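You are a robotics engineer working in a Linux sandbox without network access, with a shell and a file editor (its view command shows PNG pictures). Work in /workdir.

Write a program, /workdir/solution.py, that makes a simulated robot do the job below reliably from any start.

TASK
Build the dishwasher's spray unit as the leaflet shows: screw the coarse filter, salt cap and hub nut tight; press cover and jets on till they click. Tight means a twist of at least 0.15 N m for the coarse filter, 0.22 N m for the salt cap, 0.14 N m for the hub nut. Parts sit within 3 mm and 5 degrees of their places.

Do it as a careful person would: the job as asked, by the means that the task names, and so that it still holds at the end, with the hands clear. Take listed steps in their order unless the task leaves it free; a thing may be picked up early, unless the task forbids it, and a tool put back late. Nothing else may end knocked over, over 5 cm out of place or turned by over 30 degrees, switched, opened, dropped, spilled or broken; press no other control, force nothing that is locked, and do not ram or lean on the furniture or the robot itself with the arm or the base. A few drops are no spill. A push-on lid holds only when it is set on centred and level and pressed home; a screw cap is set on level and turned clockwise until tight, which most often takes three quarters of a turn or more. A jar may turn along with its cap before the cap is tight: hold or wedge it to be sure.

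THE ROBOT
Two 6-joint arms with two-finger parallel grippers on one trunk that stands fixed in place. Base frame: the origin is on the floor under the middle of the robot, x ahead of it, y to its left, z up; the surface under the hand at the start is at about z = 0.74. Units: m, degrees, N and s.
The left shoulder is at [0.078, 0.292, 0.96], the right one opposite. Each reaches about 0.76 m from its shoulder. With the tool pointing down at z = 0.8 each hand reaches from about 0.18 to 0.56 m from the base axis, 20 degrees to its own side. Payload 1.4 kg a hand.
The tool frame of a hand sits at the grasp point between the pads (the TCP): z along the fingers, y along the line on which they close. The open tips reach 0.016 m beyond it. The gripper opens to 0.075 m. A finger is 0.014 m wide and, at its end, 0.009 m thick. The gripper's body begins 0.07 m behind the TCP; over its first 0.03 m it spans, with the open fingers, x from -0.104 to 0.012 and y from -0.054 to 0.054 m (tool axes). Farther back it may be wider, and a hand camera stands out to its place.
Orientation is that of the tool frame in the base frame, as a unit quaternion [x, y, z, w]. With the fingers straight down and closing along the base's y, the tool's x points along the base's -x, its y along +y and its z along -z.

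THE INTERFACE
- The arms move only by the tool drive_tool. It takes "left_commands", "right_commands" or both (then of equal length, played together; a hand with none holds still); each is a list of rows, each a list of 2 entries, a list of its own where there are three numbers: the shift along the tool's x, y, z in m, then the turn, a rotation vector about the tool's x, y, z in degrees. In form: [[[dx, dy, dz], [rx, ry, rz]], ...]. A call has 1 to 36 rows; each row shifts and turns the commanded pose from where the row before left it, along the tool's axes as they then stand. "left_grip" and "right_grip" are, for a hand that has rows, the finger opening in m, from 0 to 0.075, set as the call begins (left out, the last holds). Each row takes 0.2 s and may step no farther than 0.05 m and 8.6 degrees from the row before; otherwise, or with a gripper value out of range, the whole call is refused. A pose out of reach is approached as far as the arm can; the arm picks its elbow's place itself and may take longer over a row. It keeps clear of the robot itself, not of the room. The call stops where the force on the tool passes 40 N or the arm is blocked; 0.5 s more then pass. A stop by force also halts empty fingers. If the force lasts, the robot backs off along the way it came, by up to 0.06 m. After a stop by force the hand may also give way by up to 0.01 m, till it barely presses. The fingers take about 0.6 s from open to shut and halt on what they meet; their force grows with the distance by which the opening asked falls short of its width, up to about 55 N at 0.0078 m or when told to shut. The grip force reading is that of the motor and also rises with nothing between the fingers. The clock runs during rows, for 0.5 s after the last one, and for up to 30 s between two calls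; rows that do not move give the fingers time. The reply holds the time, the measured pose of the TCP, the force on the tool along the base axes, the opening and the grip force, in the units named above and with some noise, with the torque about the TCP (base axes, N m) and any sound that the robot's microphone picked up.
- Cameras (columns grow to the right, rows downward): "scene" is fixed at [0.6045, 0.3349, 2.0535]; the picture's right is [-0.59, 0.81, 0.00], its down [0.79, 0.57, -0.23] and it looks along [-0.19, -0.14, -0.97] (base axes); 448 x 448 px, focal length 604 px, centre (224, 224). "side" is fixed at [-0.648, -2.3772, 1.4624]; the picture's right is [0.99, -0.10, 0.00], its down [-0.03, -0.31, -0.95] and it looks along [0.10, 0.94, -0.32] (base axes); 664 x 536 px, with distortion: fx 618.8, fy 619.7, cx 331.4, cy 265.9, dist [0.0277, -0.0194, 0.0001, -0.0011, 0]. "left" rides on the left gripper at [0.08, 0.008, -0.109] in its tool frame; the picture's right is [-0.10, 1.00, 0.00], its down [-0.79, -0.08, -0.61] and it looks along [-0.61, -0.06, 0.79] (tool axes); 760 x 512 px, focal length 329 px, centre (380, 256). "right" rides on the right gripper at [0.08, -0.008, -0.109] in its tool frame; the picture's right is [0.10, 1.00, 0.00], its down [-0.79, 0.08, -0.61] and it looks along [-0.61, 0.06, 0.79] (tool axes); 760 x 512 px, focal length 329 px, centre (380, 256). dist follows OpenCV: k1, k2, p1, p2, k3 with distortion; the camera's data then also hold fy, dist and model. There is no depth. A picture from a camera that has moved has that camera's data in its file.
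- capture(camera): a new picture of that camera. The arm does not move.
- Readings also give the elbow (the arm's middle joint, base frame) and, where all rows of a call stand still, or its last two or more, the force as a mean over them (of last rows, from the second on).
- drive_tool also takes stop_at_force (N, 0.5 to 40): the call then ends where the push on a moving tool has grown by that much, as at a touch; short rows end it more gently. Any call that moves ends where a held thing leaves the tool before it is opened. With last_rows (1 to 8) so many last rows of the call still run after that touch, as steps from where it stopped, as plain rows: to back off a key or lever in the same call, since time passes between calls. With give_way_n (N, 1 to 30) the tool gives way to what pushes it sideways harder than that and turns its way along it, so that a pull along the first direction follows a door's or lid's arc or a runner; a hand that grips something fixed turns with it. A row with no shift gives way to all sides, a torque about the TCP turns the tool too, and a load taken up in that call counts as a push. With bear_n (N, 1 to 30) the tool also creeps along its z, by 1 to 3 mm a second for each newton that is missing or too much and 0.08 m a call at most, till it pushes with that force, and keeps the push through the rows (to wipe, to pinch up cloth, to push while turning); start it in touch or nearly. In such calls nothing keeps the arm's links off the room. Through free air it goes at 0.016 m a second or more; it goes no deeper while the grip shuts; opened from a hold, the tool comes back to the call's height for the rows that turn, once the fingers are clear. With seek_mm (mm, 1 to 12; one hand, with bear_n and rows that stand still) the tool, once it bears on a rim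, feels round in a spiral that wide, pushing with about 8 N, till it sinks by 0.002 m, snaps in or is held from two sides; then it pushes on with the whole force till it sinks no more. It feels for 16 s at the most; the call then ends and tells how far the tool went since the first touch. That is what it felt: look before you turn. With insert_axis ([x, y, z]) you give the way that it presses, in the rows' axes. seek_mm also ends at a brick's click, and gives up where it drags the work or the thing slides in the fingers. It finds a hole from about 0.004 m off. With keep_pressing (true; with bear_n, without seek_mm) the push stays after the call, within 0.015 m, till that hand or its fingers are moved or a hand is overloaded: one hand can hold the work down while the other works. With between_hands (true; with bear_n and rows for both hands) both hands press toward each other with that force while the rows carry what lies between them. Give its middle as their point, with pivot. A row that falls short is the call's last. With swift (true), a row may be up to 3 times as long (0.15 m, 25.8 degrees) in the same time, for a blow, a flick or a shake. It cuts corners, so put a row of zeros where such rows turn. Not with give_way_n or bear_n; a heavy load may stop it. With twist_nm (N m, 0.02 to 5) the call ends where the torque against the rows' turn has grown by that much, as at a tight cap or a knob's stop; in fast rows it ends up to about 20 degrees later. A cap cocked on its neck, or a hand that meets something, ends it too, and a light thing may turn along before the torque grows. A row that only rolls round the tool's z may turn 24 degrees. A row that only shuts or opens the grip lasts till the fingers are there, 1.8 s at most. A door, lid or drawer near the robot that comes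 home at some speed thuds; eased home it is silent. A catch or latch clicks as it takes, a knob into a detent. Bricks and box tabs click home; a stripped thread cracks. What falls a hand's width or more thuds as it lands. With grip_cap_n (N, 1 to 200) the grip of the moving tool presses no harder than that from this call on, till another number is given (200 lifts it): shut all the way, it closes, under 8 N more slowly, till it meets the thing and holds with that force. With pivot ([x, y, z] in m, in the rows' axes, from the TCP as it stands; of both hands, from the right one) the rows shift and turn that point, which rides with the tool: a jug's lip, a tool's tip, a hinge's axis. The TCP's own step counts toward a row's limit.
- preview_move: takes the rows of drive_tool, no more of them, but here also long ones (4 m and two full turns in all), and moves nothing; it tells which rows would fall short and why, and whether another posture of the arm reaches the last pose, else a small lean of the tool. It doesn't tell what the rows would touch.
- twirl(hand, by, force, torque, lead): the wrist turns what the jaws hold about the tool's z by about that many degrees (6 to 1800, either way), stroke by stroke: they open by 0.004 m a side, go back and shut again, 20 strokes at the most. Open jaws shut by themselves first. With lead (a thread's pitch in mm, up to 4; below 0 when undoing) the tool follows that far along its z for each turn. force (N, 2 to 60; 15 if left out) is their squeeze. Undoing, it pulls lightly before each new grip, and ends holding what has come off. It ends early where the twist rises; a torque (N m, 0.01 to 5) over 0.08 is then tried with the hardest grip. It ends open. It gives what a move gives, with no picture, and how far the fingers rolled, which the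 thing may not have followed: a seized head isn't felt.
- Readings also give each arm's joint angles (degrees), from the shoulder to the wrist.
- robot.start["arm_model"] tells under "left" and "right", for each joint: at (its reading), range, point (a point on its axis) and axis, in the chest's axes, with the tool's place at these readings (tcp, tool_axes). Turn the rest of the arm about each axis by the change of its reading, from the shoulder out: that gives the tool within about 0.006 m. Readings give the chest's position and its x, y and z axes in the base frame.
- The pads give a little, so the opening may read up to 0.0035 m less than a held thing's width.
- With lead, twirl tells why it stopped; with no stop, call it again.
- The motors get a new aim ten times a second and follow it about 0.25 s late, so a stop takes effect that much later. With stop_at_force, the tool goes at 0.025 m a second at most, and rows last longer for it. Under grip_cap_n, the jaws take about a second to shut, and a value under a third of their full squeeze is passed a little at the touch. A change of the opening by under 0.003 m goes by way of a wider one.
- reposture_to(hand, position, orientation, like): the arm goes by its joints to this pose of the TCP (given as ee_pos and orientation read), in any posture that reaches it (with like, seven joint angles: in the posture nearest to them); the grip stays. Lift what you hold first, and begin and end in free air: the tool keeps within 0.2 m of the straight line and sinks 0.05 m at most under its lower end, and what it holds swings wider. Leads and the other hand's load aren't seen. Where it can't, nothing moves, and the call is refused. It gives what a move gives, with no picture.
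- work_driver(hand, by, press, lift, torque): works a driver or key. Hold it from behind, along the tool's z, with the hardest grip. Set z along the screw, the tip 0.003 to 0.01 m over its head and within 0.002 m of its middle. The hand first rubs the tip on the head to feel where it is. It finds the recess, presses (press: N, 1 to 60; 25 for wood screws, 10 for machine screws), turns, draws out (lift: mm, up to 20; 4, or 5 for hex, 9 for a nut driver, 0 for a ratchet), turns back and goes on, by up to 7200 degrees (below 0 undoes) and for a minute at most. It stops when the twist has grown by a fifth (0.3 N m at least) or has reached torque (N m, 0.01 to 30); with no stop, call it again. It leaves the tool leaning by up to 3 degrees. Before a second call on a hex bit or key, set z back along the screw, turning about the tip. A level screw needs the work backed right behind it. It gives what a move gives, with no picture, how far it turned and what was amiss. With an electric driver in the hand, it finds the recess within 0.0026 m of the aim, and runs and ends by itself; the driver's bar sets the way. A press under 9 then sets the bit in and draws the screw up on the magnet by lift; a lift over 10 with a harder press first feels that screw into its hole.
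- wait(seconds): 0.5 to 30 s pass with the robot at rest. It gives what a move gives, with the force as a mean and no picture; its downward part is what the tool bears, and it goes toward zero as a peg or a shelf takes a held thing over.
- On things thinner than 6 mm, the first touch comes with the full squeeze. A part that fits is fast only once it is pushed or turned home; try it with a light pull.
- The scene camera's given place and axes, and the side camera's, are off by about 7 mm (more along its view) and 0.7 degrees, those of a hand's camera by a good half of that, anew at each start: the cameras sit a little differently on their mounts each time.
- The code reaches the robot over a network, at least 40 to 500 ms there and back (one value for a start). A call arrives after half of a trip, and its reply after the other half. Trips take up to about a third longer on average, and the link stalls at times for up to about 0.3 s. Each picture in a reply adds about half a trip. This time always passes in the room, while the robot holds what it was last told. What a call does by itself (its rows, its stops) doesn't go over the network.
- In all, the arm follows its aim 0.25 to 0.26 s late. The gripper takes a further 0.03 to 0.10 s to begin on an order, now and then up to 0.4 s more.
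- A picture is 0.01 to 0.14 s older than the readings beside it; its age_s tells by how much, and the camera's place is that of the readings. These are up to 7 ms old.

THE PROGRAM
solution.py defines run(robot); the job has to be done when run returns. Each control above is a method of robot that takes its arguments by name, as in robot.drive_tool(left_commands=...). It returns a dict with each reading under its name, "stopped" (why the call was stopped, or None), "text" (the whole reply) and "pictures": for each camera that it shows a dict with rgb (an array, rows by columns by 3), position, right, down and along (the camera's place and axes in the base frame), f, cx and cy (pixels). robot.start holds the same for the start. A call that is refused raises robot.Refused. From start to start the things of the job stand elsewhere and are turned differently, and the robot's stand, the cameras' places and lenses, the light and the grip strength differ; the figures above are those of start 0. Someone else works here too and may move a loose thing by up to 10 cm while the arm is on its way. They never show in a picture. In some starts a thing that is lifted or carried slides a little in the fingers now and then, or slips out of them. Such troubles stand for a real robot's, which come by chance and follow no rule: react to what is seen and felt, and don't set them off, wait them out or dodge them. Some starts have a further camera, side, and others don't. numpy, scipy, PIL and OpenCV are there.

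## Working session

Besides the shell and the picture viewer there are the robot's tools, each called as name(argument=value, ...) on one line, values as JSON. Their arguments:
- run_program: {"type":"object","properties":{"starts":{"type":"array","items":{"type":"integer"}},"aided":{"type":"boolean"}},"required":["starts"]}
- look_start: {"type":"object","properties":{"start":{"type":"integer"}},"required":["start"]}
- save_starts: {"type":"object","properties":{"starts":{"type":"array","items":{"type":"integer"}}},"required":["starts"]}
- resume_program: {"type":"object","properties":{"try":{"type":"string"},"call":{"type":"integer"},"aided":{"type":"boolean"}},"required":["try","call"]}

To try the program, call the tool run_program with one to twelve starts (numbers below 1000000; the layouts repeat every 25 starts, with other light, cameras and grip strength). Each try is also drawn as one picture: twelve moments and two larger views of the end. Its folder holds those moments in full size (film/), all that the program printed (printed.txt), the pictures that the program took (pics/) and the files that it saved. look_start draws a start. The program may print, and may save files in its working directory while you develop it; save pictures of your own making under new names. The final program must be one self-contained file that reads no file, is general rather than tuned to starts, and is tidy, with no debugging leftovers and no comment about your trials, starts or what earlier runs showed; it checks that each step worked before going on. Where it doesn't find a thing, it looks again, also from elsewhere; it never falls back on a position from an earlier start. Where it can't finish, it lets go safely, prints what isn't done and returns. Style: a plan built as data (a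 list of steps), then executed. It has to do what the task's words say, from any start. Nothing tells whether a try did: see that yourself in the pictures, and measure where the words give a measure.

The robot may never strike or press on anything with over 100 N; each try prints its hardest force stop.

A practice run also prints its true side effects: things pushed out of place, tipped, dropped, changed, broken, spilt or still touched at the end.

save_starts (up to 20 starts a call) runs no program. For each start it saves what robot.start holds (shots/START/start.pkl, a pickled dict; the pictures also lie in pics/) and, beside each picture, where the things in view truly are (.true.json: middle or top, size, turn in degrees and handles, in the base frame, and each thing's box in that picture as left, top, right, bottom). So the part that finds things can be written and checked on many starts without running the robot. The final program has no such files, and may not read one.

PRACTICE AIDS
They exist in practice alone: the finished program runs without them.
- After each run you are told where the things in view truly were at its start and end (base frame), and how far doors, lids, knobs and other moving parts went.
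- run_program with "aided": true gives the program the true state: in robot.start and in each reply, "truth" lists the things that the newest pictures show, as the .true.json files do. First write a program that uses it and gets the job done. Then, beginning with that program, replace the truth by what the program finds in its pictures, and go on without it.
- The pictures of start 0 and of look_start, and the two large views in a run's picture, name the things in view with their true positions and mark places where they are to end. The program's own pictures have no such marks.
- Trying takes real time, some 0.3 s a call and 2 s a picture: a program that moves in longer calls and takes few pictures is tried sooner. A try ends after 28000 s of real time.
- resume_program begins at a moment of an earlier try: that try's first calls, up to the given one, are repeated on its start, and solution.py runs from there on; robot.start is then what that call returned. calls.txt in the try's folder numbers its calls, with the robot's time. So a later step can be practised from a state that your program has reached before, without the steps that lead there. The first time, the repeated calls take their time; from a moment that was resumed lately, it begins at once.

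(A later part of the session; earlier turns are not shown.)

View /workdir/tmp/scenes.png

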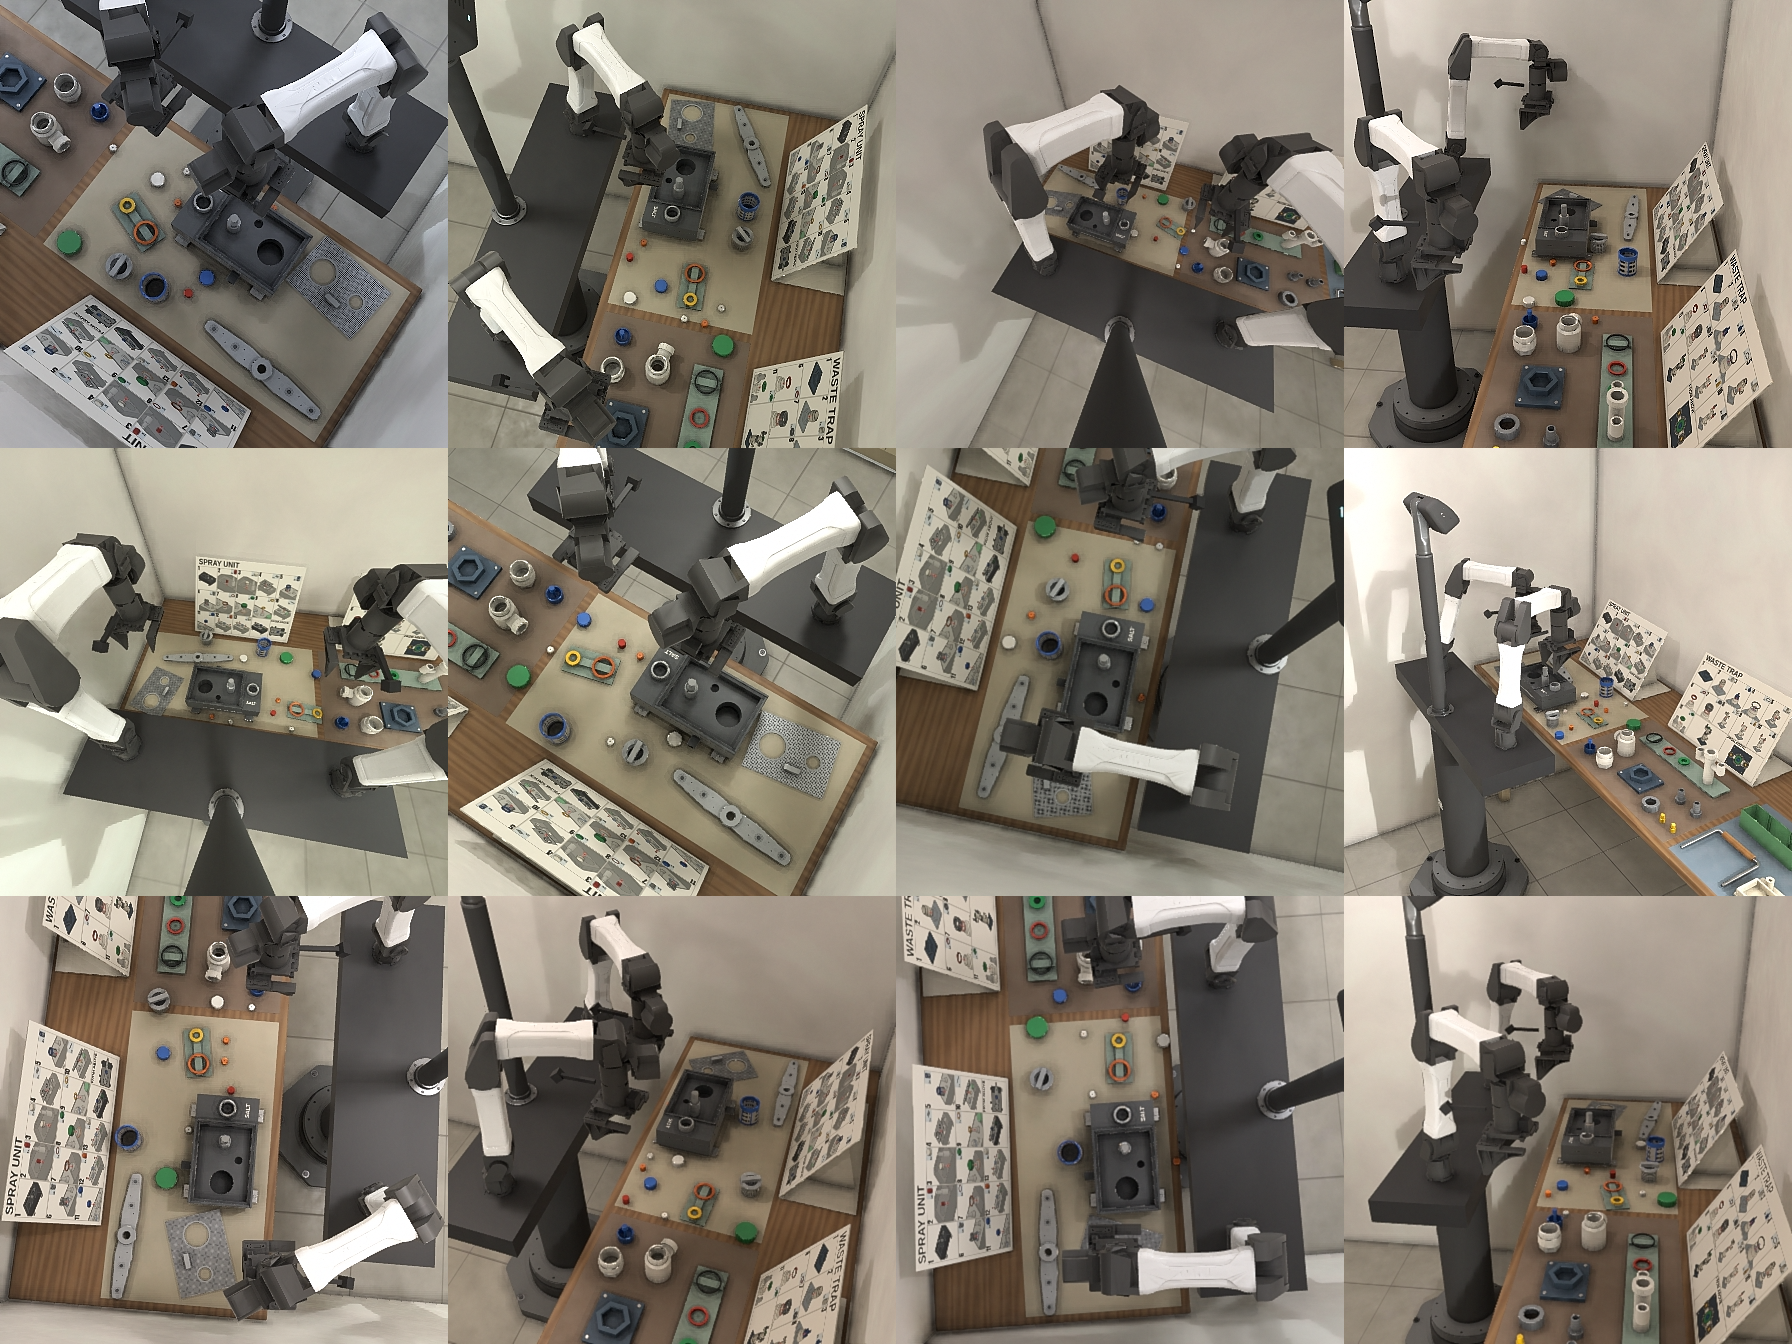

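```bash
cd /workdir; cat > truth.py <<'EOF'
import json,glob,pickle,numpy as np
def things(s):
    out={}
    for f in glob.glob(f'shots/{s}/pics/*.true.json'):
        for t in json.load(open(f))['things']:
            out[(t['name'],tuple(t['centre']))]=t
    return list(out.values())
EOF
python3 -c "
from truth import *
import collections
d=collections.defaultdict(list)
for s in range(40):
    for t in things(s): d[t['name']].append((s,t))
for n,l in d.items():
    c=np.array([t['centre'] for s,t in l]); 
    print(n,len(l),c.min(0),c.max(0),set(tuple(t['size']) for s,t in l),set(t['tilt'] for s,t in l), set(k for s,t in l for k in t))
for n in ['mesh plate','spray arm','washer rest']:
    print(n,[(s,t['centre'][:2],t['yaw']) for s,t in d[n]])
for s in range(40):
    st=pickle.load(open(f'shots/{s}/start.pkl','rb'))
    print(s,st['left_ee_pos'],st['left_orientation'],st['right_ee_pos'],st['right_orientation'],st['chest position'],list(st['pictures']),st['pictures']['left']['f'],st['pictures']['right']['f'],st['pictures']['left']['rgb'].shape,[k for k in st['pictures']['left'] if k not in('position','right','down','along','f','cx','cy','age_s','rgb')])
"
```

```text
drain valve 40 [ 0.26  -0.325  0.751] [0.644 0.185 0.751] {(0.018, 0.018, 0.022)} {0} {'box', 'yaw', 'name', 'foot_top_z', 'tilt', 'size', 'centre'}
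mesh plate 40 [0.285 0.017 0.749] [0.638 0.47  0.749] {(0.186, 0.136, 0.019)} {0} {'box', 'yaw', 'name', 'foot_top_z', 'tilt', 'size', 'centre'}
fine filter 40 [ 0.262 -0.404  0.773] [0.672 0.291 0.773] {(0.056, 0.056, 0.066)} {0} {'box', 'yaw', 'name', 'foot_top_z', 'tilt', 'size', 'centre'}
salt seal 40 [ 0.285 -0.376  0.756] [0.53  0.031 0.756] {(0.052, 0.052, 0.005)} {0} {'box', 'yaw', 'name', 'foot_top_z', 'tilt', 'size', 'centre'}
bearing washer 40 [ 0.281 -0.435  0.757] [ 0.533 -0.038  0.757] {(0.034, 0.034, 0.006)} {0} {'box', 'yaw', 'name', 'foot_top_z', 'tilt', 'size', 'centre'}
spray arm 40 [ 0.457 -0.12   0.749] [0.72  0.435 0.749] {(0.3, 0.046, 0.018)} {0} {'box', 'yaw', 'name', 'foot_top_z', 'tilt', 'size', 'centre'}
pump cover 39 [ 0.194 -0.401  0.748] [0.675 0.154 0.748] {(0.032, 0.032, 0.016)} {0} {'box', 'yaw', 'name', 'foot_top_z', 'tilt', 'size', 'centre'}
coarse filter 40 [ 0.281 -0.215  0.768] [0.622 0.331 0.768] {(0.056, 0.056, 0.056)} {0} {'box', 'yaw', 'name', 'foot_top_z', 'tilt', 'size', 'centre'}
salt cap 40 [ 0.282 -0.518  0.75 ] [0.657 0.279 0.75 ] {(0.052, 0.052, 0.02)} {0} {'box', 'yaw', 'name', 'foot_top_z', 'tilt', 'size', 'centre'}
hub nut 40 [ 0.233 -0.559  0.749] [0.591 0.198 0.749] {(0.033, 0.033, 0.018)} {0} {'box', 'yaw', 'name', 'foot_top_z', 'tilt', 'size', 'centre'}
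orange jet 76 [ 0.183 -0.297  0.748] [0.63  0.255 0.748] {(0.016, 0.016, 0.016)} {0} {'box', 'yaw', 'name', 'foot_top_z', 'tilt', 'size', 'centre'}
white jet 78 [ 0.204 -0.488  0.746] [0.648 0.176 0.746] {(0.016, 0.016, 0.013)} {0} {'box', 'yaw', 'name', 'foot_top_z', 'tilt', 'size', 'centre'}
crumb catcher 37 [ 0.095 -0.414  0.765] [ 0.41  -0.225  0.765] {(0.04, 0.04, 0.05)} {0} {'box', 'yaw', 'name', 'foot_top_z', 'tilt', 'size', 'centre'}
washer rest 21 [ 0.283 -0.401  0.747] [0.504 0.001 0.747] {(0.124, 0.064, 0.014)} {0} {'box', 'yaw', 'name', 'foot_top_z', 'tilt', 'size', 'centre'}
trap bottom 16 [ 0.26  -0.415  0.768] [ 0.41  -0.315  0.768] {(0.056, 0.056, 0.056)} {0} {'box', 'yaw', 'name', 'foot_top_z', 'tilt', 'size', 'centre'}
trap body 12 [ 0.368 -0.425  0.779] [ 0.518 -0.275  0.779] {(0.089, 0.058, 0.078)} {0} {'box', 'yaw', 'name', 'foot_top_z', 'tilt', 'size', 'centre'}
leaflet 1 [ 0.702 -0.411  0.873] [ 0.702 -0.411  0.873] {(0.42, 0.193, 0.265)} {0} {'box', 'yaw', 'name', 'foot_top_z', 'tilt', 'size', 'centre'}
mesh plate [(0, [0.327, 0.44], 82.0), (1, [0.338, 0.47], -82.0), (2, [0.348, 0.451], -80.0), (3, [0.456, 0.338], 143.0), (4, [0.285, 0.321], -16.0), (5, [0.351, 0.391], 98.0), (6, [0.356, 0.356], 105.0), (7, [0.389, 0.328], -102.0), (8, [0.446, 0.451], 108.0), (9, [0.423, 0.411], -148.0), (10, [0.34, 0.334], 161.0), (11, [0.427, 0.361], -105.0), (12, [0.421, 0.316], 42.0), (13, [0.342, 0.46], 35.0), (14, [0.375, 0.411], -84.0), (15, [0.389, 0.33], -100.0), (16, [0.521, 0.42], 87.0), (17, [0.398, 0.452], 77.0), (18, [0.298, 0.351], -66.0), (19, [0.449, 0.465], 134.0), (20, [0.445, 0.372], -11.0), (21, [0.35, 0.435], 167.0), (22, [0.638, 0.017], -41.0), (23, [0.397, 0.295], 68.0), (24, [0.318, 0.418], 96.0), (25, [0.327, 0.44], 82.0), (26, [0.338, 0.47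], -82.0), (27, [0.348, 0.451], -80.0), (28, [0.456, 0.338], 143.0), (29, [0.285, 0.321], -16.0), (30, [0.351, 0.391], 98.0), (31, [0.356, 0.356], 105.0), (32, [0.389, 0.328], -102.0), (33, [0.446, 0.451], 108.0), (34, [0.423, 0.411], -148.0), (35, [0.34, 0.334], 161.0), (36, [0.427, 0.361], -105.0), (37, [0.421, 0.316], 42.0), (38, [0.342, 0.46], 35.0), (39, [0.375, 0.411], -84.0)]
spray arm [(0, [0.567, 0.403], -94.0), (1, [0.529, 0.435], -64.0), (2, [0.525, 0.412], 79.0), (3, [0.67, 0.254], 85.0), (4, [0.457, 0.194], -82.0), (5, [0.538, 0.342], 83.0), (6, [0.508, 0.293], 83.0), (7, [0.581, 0.282], -100.0), (8, [0.627, 0.423], -93.0), (9, [0.633, 0.354], -89.0), (10, [0.51, 0.322], -92.0), (11, [0.601, 0.317], 79.0), (12, [0.62, 0.245], -96.0), (13, [0.532, 0.318], -92.0), (14, [0.529, 0.388], 104.0), (15, [0.602, 0.298], 111.0), (16, [0.664, 0.339], -86.0), (17, [0.615, 0.397], -100.0), (18, [0.484, 0.298], -91.0), (19, [0.627, 0.4], -85.0), (20, [0.614, 0.257], -93.0), (21, [0.559, 0.277], -92.0), (22, [0.72, -0.12], -131.0), (23, [0.61, 0.224], -98.0), (24, [0.56, 0.325], -92.0), (25, [0.567, 0.403], -94.0), (26, [0.529, 0.435], -64.0), (27, [0.525, 0.412], 79.0), (28, [0.67, 0.254], 85.0), (29, [0.457, 0.194], -82.0), (30, [0.538, 0.342], 83.0), (31, [0.508, 0.293], 83.0), (32, [0.581, 0.282], -100.0), (33, [0.627, 0.423], -93.0), (34, [0.633, 0.354], -90.0), (35, [0.51, 0.322], -92.0), (36, [0.601, 0.317], 79.0), (37, [0.62, 0.245], -96.0), (38, [0.532, 0.317], -92.0), (39, [0.529, 0.388], 104.0)]
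washer rest [(0, [0.464, 0.001], -110.0), (2, [0.406, -0.087], -106.0), (4, [0.283, -0.247], -93.0), (5, [0.41, -0.103], -76.0), (6, [0.324, -0.125], -82.0), (7, [0.48, -0.15], -90.0), (13, [0.407, -0.052], -83.0), (14, [0.434, -0.066], -97.0), (15, [0.402, -0.156], -97.0), (18, [0.356, -0.189], -101.0), (19, [0.406, -0.02], -108.0), (21, [0.446, -0.114], -97.0), (22, [0.337, -0.401], -127.0), (24, [0.411, -0.056], -105.0), (25, [0.464, 0.001], -110.0), (29, [0.283, -0.247], -93.0), (30, [0.41, -0.103], -76.0), (31, [0.324, -0.125], -82.0), (36, [0.504, -0.178], -78.0), (38, [0.407, -0.052], -83.0), (39, [0.434, -0.066], -97.0)]
0 [0.2788, 0.1839, 1.0158] [0.0, 1.0, -0.003, 0.0] [0.2686, -0.0432, 1.016] [-0.002, 1.0, 0.002, -0.002] [-0.0001, -0.0001, 0.9601] ['scene', 'right', 'left', 'side'] 329.3 329.3 (512, 760, 3) []
1 [0.2561, 0.0964, 1.0156] [0.001, 1.0, 0.001, 0.002] [0.2536, -0.4695, 1.0139] [0.0, 1.0, -0.008, 0.001] [0.0001, 0.0001, 0.9599] ['scene', 'right', 'left', 'side'] 329.3 329.3 (512, 760, 3) []
2 [0.3049, 0.1357, 1.0162] [0.001, 1.0, -0.003, 0.001] [0.2939, -0.1562, 1.0153] [-0.003, 1.0, 0.002, -0.001] [0.0001, 0.0, 0.9602] ['scene', 'right', 'left', 'side'] 329.3 329.3 (512, 760, 3) []
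3 [0.2954, 0.4063, 1.0134] [-0.001, 1.0, 0.004, -0.002] [0.215, -0.5078, 1.0151] [0.001, 1.0, -0.007, -0.001] [0.0, 0.0, 0.96] ['scene', 'right', 'left', 'side'] 329.3 329.3 (512, 760, 3) []
4 [0.3072, 0.2993, 1.0148] [-0.003, 1.0, -0.002, 0.002] [0.3016, -0.254, 1.0154] [-0.001, 1.0, 0.002, 0.0] [-0.0001, 0.0001, 0.9599] ['scene', 'right', 'left', 'side'] 329.3 329.3 (512, 760, 3) []
5 [0.3008, 0.1394, 1.015] [0.0, 1.0, 0.004, -0.01] [0.2516, -0.1074, 1.0155] [-0.002, 1.0, 0.001, 0.002] [-0.0002, -0.0, 0.9601] ['scene', 'right', 'left', 'side'] 329.3 329.3 (512, 760, 3) []
6 [0.3021, 0.2996, 1.0143] [0.002, 1.0, -0.003, -0.009] [0.2773, -0.186, 1.0156] [-0.001, 1.0, 0.004, 0.001] [0.0001, -0.0001, 0.9598] ['scene', 'right', 'left', 'side'] 329.3 329.3 (512, 760, 3) []
7 [0.2641, 0.0727, 1.0161] [0.001, 1.0, -0.001, 0.004] [0.2961, -0.1589, 1.0173] [0.0, 1.0, 0.001, 0.005] [-0.0001, 0.0, 0.9599] ['scene', 'right', 'left', 'side'] 329.3 329.3 (512, 760, 3) []
8 [0.2692, 0.4509, 1.0149] [-0.003, 1.0, 0.007, 0.0] [0.2988, -0.1545, 1.0176] [0.0, 1.0, 0.001, 0.006] [-0.0001, -0.0, 0.9601] ['scene', 'right', 'left', 'side'] 329.3 329.3 (512, 760, 3) []
9 [0.2659, 0.0654, 1.0161] [0.001, 1.0, 0.001, 0.003] [0.2819, -0.1771, 1.0153] [-0.003, 1.0, 0.003, -0.001] [0.0001, 0.0, 0.9602] ['scene', 'right', 'left', 'side'] 329.3 329.3 (512, 760, 3) []
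10 [0.3051, 0.3005, 1.0154] [0.003, 1.0, 0.003, -0.001] [0.2627, -0.2942, 1.0156] [-0.001, 1.0, 0.002, 0.002] [0.0, -0.0002, 0.9601] ['scene', 'right', 'left', 'side'] 329.3 329.3 (512, 760, 3) []
11 [0.2661, 0.0599, 1.0165] [0.002, 1.0, -0.003, 0.0] [0.2448, -0.482, 1.0151] [0.001, 1.0, -0.006, 0.0] [-0.0001, 0.0001, 0.96] ['scene', 'right', 'left', 'side'] 329.3 329.3 (512, 760, 3) []
12 [0.3063, 0.2983, 1.0138] [0.004, 1.0, -0.003, 0.001] [0.2896, -0.267, 1.0152] [0.0, 1.0, 0.002, -0.001] [-0.0002, -0.0001, 0.96] ['scene', 'right', 'left', 'side'] 329.3 329.3 (512, 760, 3) []
13 [0.2551, 0.0974, 1.016] [0.0, 1.0, -0.003, -0.001] [0.3018, -0.1434, 1.0156] [-0.002, 1.0, -0.002, 0.002] [-0.0001, 0.0, 0.9598] ['scene', 'right', 'left', 'side'] 329.3 329.3 (512, 760, 3) []
14 [0.2987, 0.1479, 1.0158] [0.002, 1.0, -0.004, 0.001] [0.2968, -0.1513, 1.0156] [-0.002, 1.0, 0.002, -0.001] [-0.0001, 0.0, 0.96] ['scene', 'right', 'left', 'side'] 329.3 329.3 (512, 760, 3) []
15 [0.271, 0.0396, 1.0159] [0.002, 1.0, -0.002, 0.004] [0.3121, -0.2407, 1.0157] [0.0, 1.0, 0.003, 0.001] [0.0001, 0.0002, 0.9601] ['scene', 'right', 'left', 'side'] 329.3 329.3 (512, 760, 3) []
16 [0.2823, 0.432, 1.014] [-0.002, 1.0, 0.007, 0.001] [0.3154, -0.2361, 1.0156] [0.0, 1.0, 0.004, -0.001] [-0.0, -0.0002, 0.96] ['scene', 'right', 'left', 'side'] 329.3 329.3 (512, 760, 3) []
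17 [0.2933, 0.1592, 1.0157] [0.0, 1.0, -0.003, -0.001] [0.3017, -0.143, 1.0154] [-0.002, 1.0, -0.001, 0.001] [0.0001, 0.0002, 0.9599] ['scene', 'right', 'left', 'side'] 329.3 329.3 (512, 760, 3) []
18 [0.2628, 0.0755, 1.0158] [0.002, 1.0, 0.0, 0.003] [0.2974, -0.1495, 1.0157] [-0.002, 1.0, 0.003, -0.001] [-0.0001, -0.0001, 0.9601] ['scene', 'right', 'left', 'side'] 329.3 329.3 (512, 760, 3) []
19 [0.3017, 0.1403, 1.0164] [0.001, 1.0, -0.005, -0.001] [0.2595, -0.4623, 1.014] [0.001, 1.0, -0.007, 0.002] [-0.0001, 0.0002, 0.9599] ['scene', 'right', 'left', 'side'] 329.3 329.3 (512, 760, 3) []
20 [0.3013, 0.1412, 1.0159] [0.002, 1.0, -0.003, -0.001] [0.2589, -0.4638, 1.0127] [0.001, 1.0, -0.007, 0.001] [0.0, 0.0003, 0.9602] ['scene', 'right', 'left', 'side'] 329.3 329.3 (512, 760, 3) []
21 [0.2675, 0.452, 1.0149] [-0.001, 1.0, 0.004, 0.002] [0.2883, -0.1657, 1.0152] [-0.003, 1.0, 0.003, -0.002] [0.0, 0.0, 0.9599] ['scene', 'right', 'left', 'side'] 329.3 329.3 (512, 760, 3) []
22 [0.3069, 0.2991, 0.8842] [0.003, 1.0, -0.001, 0.003] [0.3997, -0.2975, 0.8841] [-0.005, 1.0, 0.003, 0.004] [-0.0002, -0.0, 0.9598] ['scene', 'right', 'left', 'side'] 329.3 329.3 (512, 760, 3) []
23 [0.3074, 0.2992, 1.0162] [-0.003, 1.0, -0.002, 0.002] [0.3311, -0.2842, 1.0158] [0.0, 1.0, 0.003, 0.004] [0.0001, -0.0002, 0.9599] ['scene', 'right', 'left', 'side'] 329.3 329.3 (512, 760, 3) []
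24 [0.279, 0.4362, 1.0156] [-0.001, 1.0, 0.007, 0.001] [0.3009, -0.1434, 1.0155] [-0.002, 1.0, 0.002, -0.001] [-0.0001, 0.0001, 0.96] ['scene', 'right', 'left', 'side'] 329.3 329.3 (512, 760, 3) []
25 [0.2971, 0.1547, 1.0157] [0.0, 1.0, 0.001, 0.003] [0.2668, -0.0548, 1.0155] [-0.003, 1.0, 0.002, -0.001] [0.0, 0.0001, 0.96] ['scene', 'right', 'left', 'side'] 329.3 329.3 (512, 760, 3) []
26 [0.2678, 0.4516, 1.0136] [-0.002, 1.0, 0.006, 0.0] [0.2915, -0.1617, 1.0155] [-0.002, 1.0, 0.004, 0.0] [0.0, -0.0, 0.96] ['scene', 'right', 'left', 'side'] 329.3 329.3 (512, 760, 3) []
27 [0.2745, 0.4458, 1.0127] [-0.001, 1.0, 0.007, 0.002] [0.2796, -0.1806, 1.0148] [-0.003, 1.0, 0.002, -0.002] [-0.0, 0.0, 0.9602] ['scene', 'right', 'left', 'side'] 329.3 329.3 (512, 760, 3) []
28 [0.3063, 0.3002, 1.0153] [0.001, 1.0, -0.002, 0.002] [0.3043, -0.2504, 1.0157] [-0.001, 1.0, 0.003, 0.002] [-0.0, -0.0001, 0.9601] ['scene', 'right', 'left', 'side'] 329.3 329.3 (512, 760, 3) []
29 [0.306, 0.3007, 1.0139] [0.0, 1.0, -0.002, 0.001] [0.2522, -0.3015, 1.015] [-0.004, 1.0, 0.002, 0.0] [-0.0, 0.0, 0.9601] ['scene', 'right', 'left', 'side'] 329.3 329.3 (512, 760, 3) []
30 [0.2904, 0.1606, 1.0149] [0.001, 1.0, 0.003, -0.009] [0.3047, -0.136, 1.0155] [-0.002, 1.0, 0.002, 0.0] [-0.0, -0.0001, 0.96] ['scene', 'right', 'left', 'side'] 329.3 329.3 (512, 760, 3) []
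31 [0.2599, 0.0759, 1.0157] [0.002, 1.0, 0.005, -0.008] [0.2857, -0.1719, 1.015] [-0.003, 1.0, 0.003, -0.001] [-0.0001, -0.0, 0.9599] ['scene', 'right', 'left', 'side'] 329.3 329.3 (512, 760, 3) []
32 [0.2714, 0.0514, 1.0157] [0.001, 1.0, -0.007, 0.01] [0.316, -0.2358, 1.0154] [0.0, 1.0, 0.003, 0.0] [-0.0, 0.0, 0.9599] ['scene', 'right', 'left', 'side'] 329.3 329.3 (512, 760, 3) []
33 [0.2694, 0.4507, 1.0141] [-0.003, 1.0, 0.007, 0.0] [0.2518, -0.4703, 1.0144] [0.001, 1.0, -0.007, 0.001] [0.0001, -0.0, 0.9598] ['scene', 'right', 'left', 'side'] 329.3 329.3 (512, 760, 3) []
34 [0.2592, 0.088, 1.0159] [0.002, 1.0, 0.001, 0.003] [0.3207, -0.2296, 1.0157] [-0.001, 1.0, 0.003, 0.0] [-0.0, 0.0001, 0.9602] ['scene', 'right', 'left', 'side'] 329.3 329.3 (512, 760, 3) []
35 [0.3056, 0.3004, 1.0158] [0.003, 1.0, 0.003, -0.001] [0.3251, -0.2915, 1.016] [-0.001, 1.0, 0.002, 0.002] [-0.0, -0.0, 0.96] ['scene', 'right', 'left', 'side'] 329.3 329.3 (512, 760, 3) []
36 [0.2642, 0.0682, 1.0163] [0.001, 1.0, -0.003, 0.0] [0.2814, -0.178, 1.0154] [-0.003, 1.0, 0.002, -0.001] [0.0001, -0.0001, 0.96] ['scene', 'right', 'left', 'side'] 329.3 329.3 (512, 760, 3) []
37 [0.2952, 0.4085, 1.0137] [-0.002, 1.0, 0.007, -0.002] [0.3064, -0.2472, 1.0154] [0.0, 1.0, 0.002, -0.002] [0.0001, -0.0002, 0.9599] ['scene', 'right', 'left', 'side'] 329.3 329.3 (512, 760, 3) []
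38 [0.304, 0.1409, 1.016] [0.001, 1.0, 0.001, 0.002] [0.257, -0.0945, 1.0157] [-0.001, 1.0, -0.001, 0.001] [0.0001, 0.0, 0.9599] ['scene', 'right', 'left', 'side'] 329.3 329.3 (512, 760, 3) []
39 [0.2544, 0.0966, 1.016] [0.001, 1.0, -0.005, -0.001] [0.29, -0.1637, 1.0157] [-0.002, 1.0, 0.002, 0.0] [-0.0001, 0.0001, 0.9602] ['scene', 'right', 'left', 'side'] 329.3 329.3 (512, 760, 3) []
```

look_start(start=22)

```text
time_s: 0.0
left_ee_pos: [0.3069, 0.2991, 0.8842]
left_orientation: [0.003, 1.0, -0.001, 0.003]
left_wrist_force: [0.3, -0.1, 0.3]
left_moment: [0.0, 0.01, -0.02]
left_width: 0.0749
left_gripper_force: 0.0
left_joint angles: [0.2, 8.0, 0.0, 118.3, 53.4, 89.9, -0.2]
left_elbow: [0.1184, 0.2996, 1.2231]
right_ee_pos: [0.3997, -0.2975, 0.8841]
right_orientation: [-0.005, 1.0, 0.003, 0.004]
right_wrist_force: [0.5, 0.9, 0.2]
right_moment: [0.01, -0.01, 0.04]
right_width: 0.0752
right_gripper_force: 0.0
right_joint angles: [0.3, 26.9, 0.0, 93.1, 59.5, 89.6, -0.2]
right_elbow: [0.1984, -0.2997, 1.1928]
chest position: [-0.0002, -0.0, 0.9598]
chest axes: [[1.0, 0.0, 0.0], [0.0, 1.0, 0.0], [0.0, 0.0, 1.0]]
head pan, tilt: [-18.0, 65.0]
pictures: runs/003_start22/pics/000_scene.png, runs/003_start22/pics/000_right.png, runs/003_start22/pics/000_left.png, runs/003_start22/pics/000_side.png
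```

```bash
cd /workdir; python3 -c "
import cv2, numpy as np
ims=[cv2.imread(f'shots/{i}/pics/000_scene.png') for i in range(12,24)]
cv2.imwrite('tmp/scenes.png',np.vstack([np.hstack(ims[i*4:i*4+4]) for i in range(3)]))
"; ls pics
```

```text
(no output)
```

View /workdir/tmp/scenes.png

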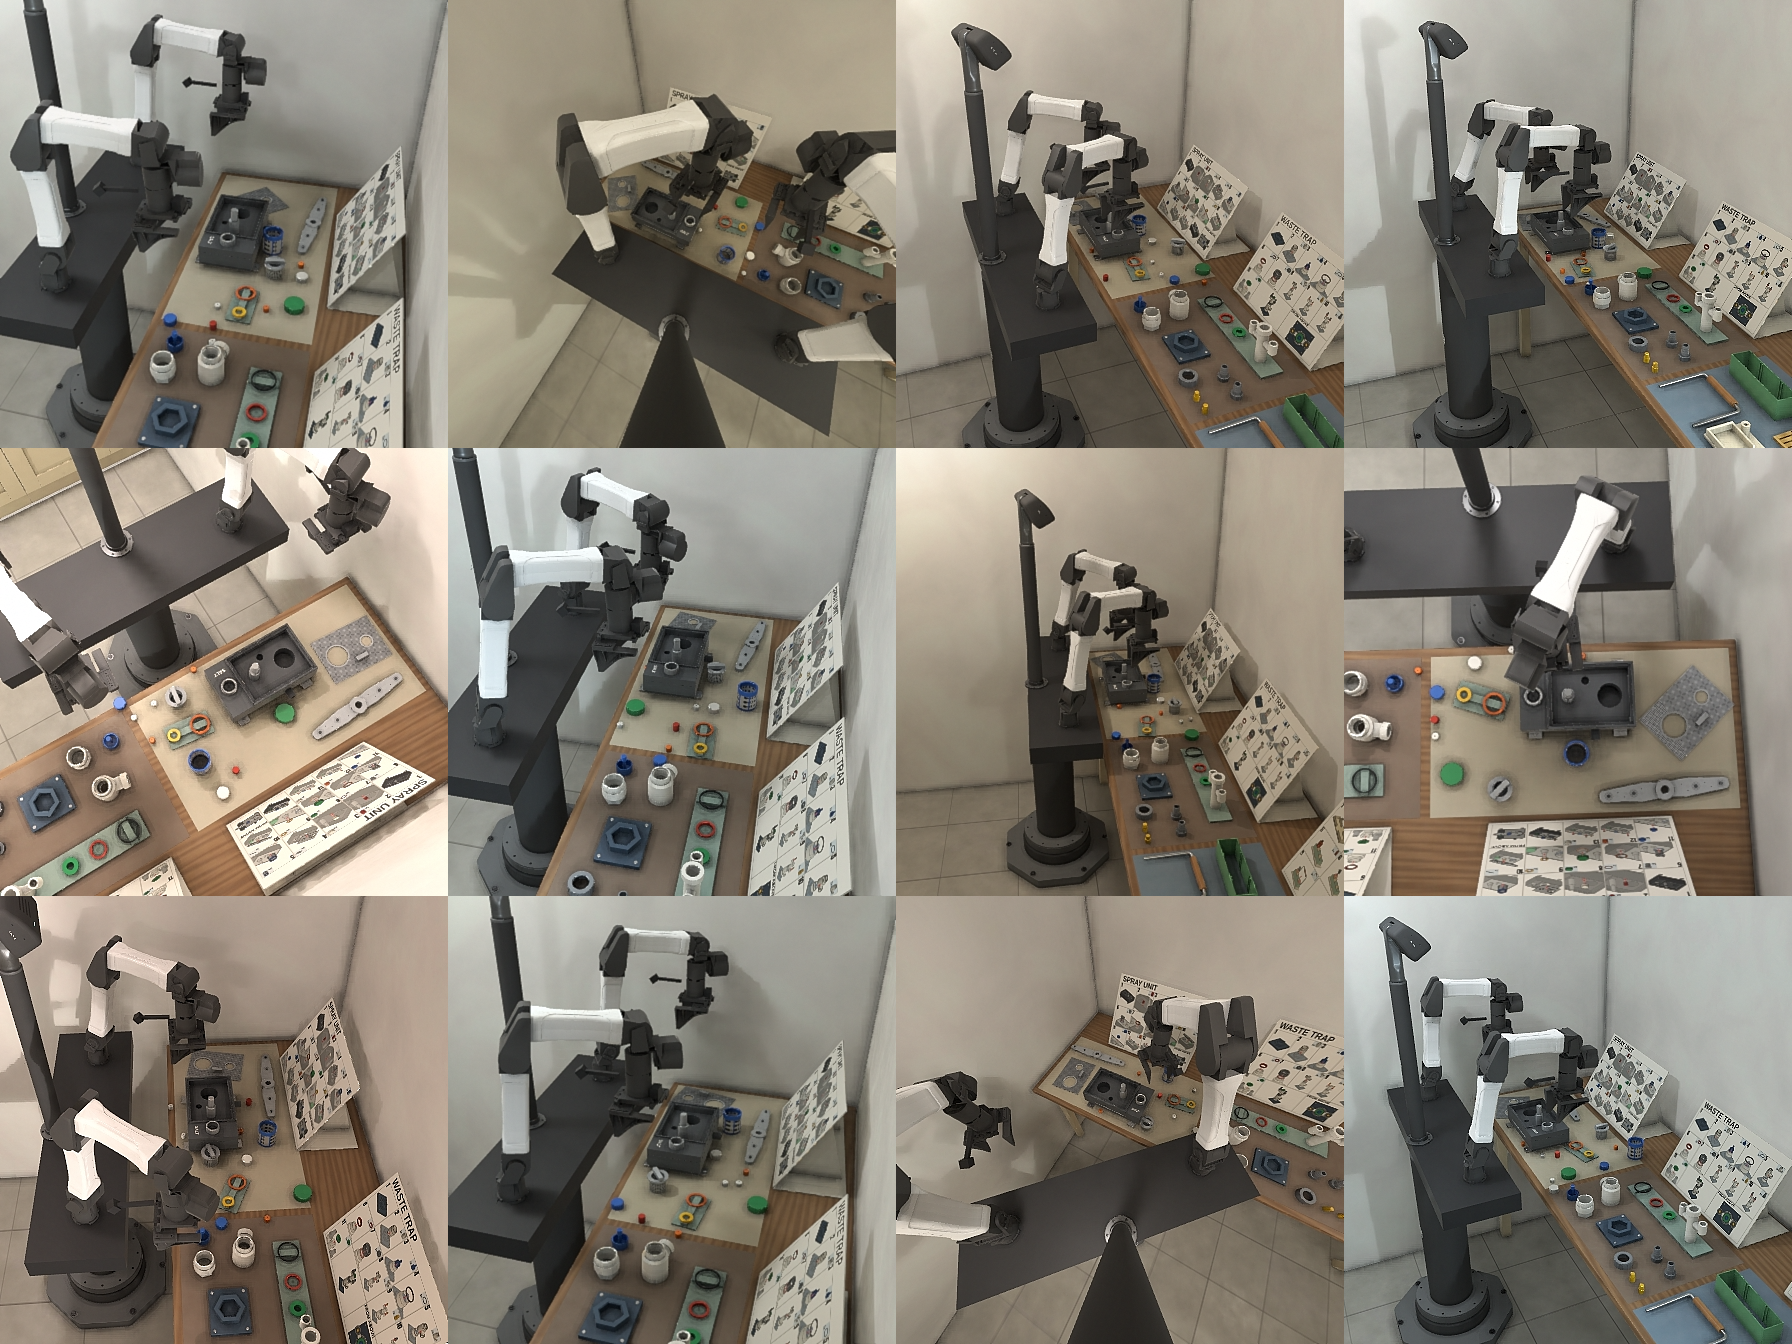

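```bash
cd /workdir; cat > solution.py <<'EOF'
import numpy as np, pickle
from scipy.spatial.transform import Rotation as Rot

DOWN = np.array([[-1.,0,0],[0,1,0],[0,0,-1]])
def run(robot):
    st = {'r': robot.start}
    def pose(h):
        r = st['r']
        return np.array(r[h+'_ee_pos']), Rot.from_quat(r[h+'_orientation']).as_matrix()
    def move(h, p, R, **kw):
        p0, R0 = pose(h)
        rv = Rot.from_matrix(R0.T@R).as_rotvec()
        n = int(max(1, np.ceil(np.linalg.norm(p-p0)/0.04), np.ceil(np.degrees(np.linalg.norm(rv))/8)))
        rows = []
        for i in range(n):
            Ri = R0@Rot.from_rotvec(rv*i/n).as_matrix()
            rows.append([(Ri.T@(p-p0)/n).tolist(), np.degrees(rv/n).tolist()])
        st['r'] = r = robot.drive_tool(**{h+'_commands': rows}, **kw)
        p1, R1 = pose(h)
        print(h, 'to', p, 'err mm', np.round((p1-p)*1000,1), np.round(Rot.from_matrix(R1@R.T).as_rotvec(degrees=True),2), r['stopped'], list(r['pictures']))
        return r
    def tilt(a, yaw=0): return Rot.from_euler('z',yaw,degrees=True).as_matrix()@Rot.from_euler('y',-a,degrees=True).as_matrix()@DOWN
    r = move('right', np.array([0.27,-0.25,1.02]), DOWN)
    print(r['text'])
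    for p,a in [((0.55,0.15,0.98),10),((0.62,0.08,0.95),10),((0.62,0.22,0.95),10),((0.66,0.22,0.88),20),((0.66,0.08,0.88),20),((0.55,0.15,0.98),10)]:
        move('left', np.array(p), tilt(a))
        c = robot.capture(camera='left')
    print(c['text'])
    print(c.keys())
    for i in range(3):
        st['r']=robot.drive_tool(left_commands=[[[0,0,0],[0,0,0]]]); print(pose('left')[0], st['r']['time_s'])
    print(robot.preview_move(left_commands=[[[-0.3,0,0],[0,0,0]]]))
    print(dir(robot))
EOF
```

```text
(no output)
```

run_program(starts=[0])

```text
start 0: the program ran to its end; ended at 11 s after 17 calls; force stops 0; side effects: none; picture: runs/004_start0/film.png
truly, at the start (base frame, m): drain valve middle [0.528, 0.185, 0.751], turned -108.0 degrees; mesh plate middle [0.327, 0.44, 0.749], turned 82.0 degrees; fine filter middle [0.561, 0.122, 0.773], turned -91.0 degrees; salt seal middle [0.475, 0.031, 0.756], turned -110.0 degrees; bearing washer middle [0.45, -0.039, 0.757], turned -110.0 degrees; spray arm middle [0.567, 0.403, 0.749], turned -94.0 degrees; pump cover middle [0.362, -0.021, 0.748], turned 89.0 degrees; coarse filter middle [0.568, 0.035, 0.768], turned -178.0 degrees; salt cap middle [0.589, -0.092, 0.75], turned -110.0 degrees; hub nut middle [0.478, 0.197, 0.749], turned 10.0 degrees; orange jet middle [0.267, 0.227, 0.748], turned 7.0 degrees; orange jet middle [0.379, 0.048, 0.748], turned 151.0 degrees; white jet middle [0.361, -0.149, 0.746], turned -124.0 degrees; white jet middle [0.309, 0.021, 0.746], turned -19.0 degrees; crumb catcher middle [0.31, -0.225, 0.765], turned -90.0 degrees; washer rest middle [0.464, 0.001, 0.747], turned -110.0 degrees
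truly, at the end (base frame, m): drain valve middle [0.528, 0.185, 0.751], turned -108.0 degrees; mesh plate middle [0.327, 0.44, 0.749], turned 82.0 degrees; fine filter middle [0.561, 0.122, 0.773], turned -91.0 degrees; salt seal middle [0.475, 0.031, 0.756], turned -110.0 degrees; bearing washer middle [0.45, -0.039, 0.757], turned -110.0 degrees; spray arm middle [0.567, 0.403, 0.749], turned -94.0 degrees; pump cover middle [0.362, -0.021, 0.748], turned 89.0 degrees; coarse filter middle [0.568, 0.035, 0.768], turned -178.0 degrees; salt cap middle [0.589, -0.092, 0.75], turned -110.0 degrees; hub nut middle [0.478, 0.197, 0.749], turned 10.0 degrees; orange jet middle [0.379, 0.048, 0.748], turned 151.0 degrees; white jet middle [0.361, -0.149, 0.746], turned -124.0 degrees; white jet middle [0.309, 0.021, 0.746], turned -19.0 degrees; leaflet middle [0.746, 0.224, 0.873], turned -90.0 degrees; crumb catcher middle [0.31, -0.225, 0.765], turned -90.0 degrees; trap bottom middle [0.31, -0.315, 0.768], turned -78.0 degrees
right to [ 0.27 -0.25  1.02] err mm [ 2.8 -0.4 -0.9] [ 0.   -0.23 -0.11] None []
time_s: 1.8
left_ee_pos: [0.2789, 0.184, 1.0158]
left_orientation: [-0.001, 1.0, -0.003, 0.0]
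left_wrist_force: [0.0, 0.7, 0.0]
left_moment: [-0.01, 0.0, -0.01]
left_width: 0.0747
left_gripper_force: 0.1
left_joint angles: [23.6, 3.6, 0.0, 92.8, 83.5, 89.7, 23.7]
left_elbow: [0.0955, 0.2829, 1.223]
right_ee_pos: [0.2728, -0.2504, 1.0191]
right_orientation: [0.001, 1.0, 0.0, 0.002]
right_wrist_force: [1.5, 0.4, 1.2]
right_moment: [0.03, 0.01, -0.03]
right_width: 0.0752
right_gripper_force: 0.1
right_joint angles: [10.9, -2.0, 0.0, 97.6, 84.2, 90.0, 11.1]
right_elbow: [0.0712, -0.2978, 1.2244]
right joints allow a turn about the tool's z of: [110.0, -140.0]
chest position: [-0.0001, -0.0001, 0.9601]
chest axes: [[1.0, 0.0, 0.0], [0.0, 1.0, 0.0], [0.0, 0.0, 1.0]]
left to [0.55 0.15 0.98] err mm [-91.5   7.9  13.3] [-0.67  2.66 -0.17] None []
left to [0.62 0.08 0.95] err mm [-154.9   76.4   40.8] [-0.56  1.85 -0.16] None []
left to [0.62 0.22 0.95] err mm [-144.9  -59.8   37. ] [-0.56  1.28 -0.16] None []
left to [0.66 0.22 0.88] err mm [-116.4  -39.1   64.3] [-0.86  5.75 -0.39] None []
left to [0.66 0.08 0.88] err mm [-108.3   98.1   64.9] [-1.28  4.13  0.01] None []
left to [0.55 0.15 0.98] err mm [  1.3  26.9 -34.9] [-1.28 -5.87  0.12] None []
taken
dict_keys(['stopped', 'text', 'taken', 'pictures'])
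[0.5516 0.1773 0.9449] 9.5
[0.5516 0.1773 0.9449] 10.3
[0.5516 0.1773 0.9449] 11.1
{'stopped': None, 'text': 'left hand would fall short: row 1 (row 1: joint 4 at its end (1 is at the shoulder); short by 0.299 m and 0.0 degrees; no clear posture reaches the last pose from here)', 'left hand would fall short': 'row 1 (row 1: joint 4 at its end (1 is at the shoulder); short by 0.299 m and 0.0 degrees; no clear posture reaches the last pose from here)', 'pictures': {}}
['Refused', '__class__', '__delattr__', '__dict__', '__dir__', '__doc__', '__eq__', '__firstlineno__', '__format__', '__ge__', '__getattr__', '__getattribute__', '__getstate__', '__gt__', '__hash__', '__init__', '__init_subclass__', '__le__', '__lt__', '__module__', '__ne__', '__new__', '__reduce__', '__reduce_ex__', '__repr__', '__setattr__', '__sizeof__', '__static_attributes__', '__str__', '__subclasshook__', '__weakref__', '_answer', '_n', 'start']
```

```bash
cd /workdir; ls -R runs/004_start0; cat runs/004_start0/calls.txt
```

```text
runs/004_start0:
calls.txt
film
film.png
pics
printed.txt
solution.py

runs/004_start0/film:
00_0s.png
01_0s.png
02_5s.png
03_5s.png
04_5s.png
05_5s.png
06_11s.png
07_11s.png
08_11s.png
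09_11s.png
10_11s.png
11_11s.png

runs/004_start0/pics:
000_left.json
000_left.png
000_right.json
000_right.png
000_scene.json
000_scene.png
000_side.json
000_side.png
003_left.json
003_left.png
005_left.json
005_left.png
008_left.json
008_left.png
010_left.json
010_left.png
012_left.json
012_left.png
014_left.json
014_left.png
1 1.8 s drive_tool
2 3.4 s drive_tool
3 3.5 s capture
4 4.4 s drive_tool
5 4.5 s capture
6 5.3 s drive_tool
7 5.4 s capture
8 6.7 s drive_tool
9 6.7 s capture
10 7.6 s drive_tool
11 7.7 s capture
12 8.5 s drive_tool
13 8.6 s capture
14 9.5 s drive_tool
15 10.3 s drive_tool
16 11.1 s drive_tool
17 11.2 s preview_move
```

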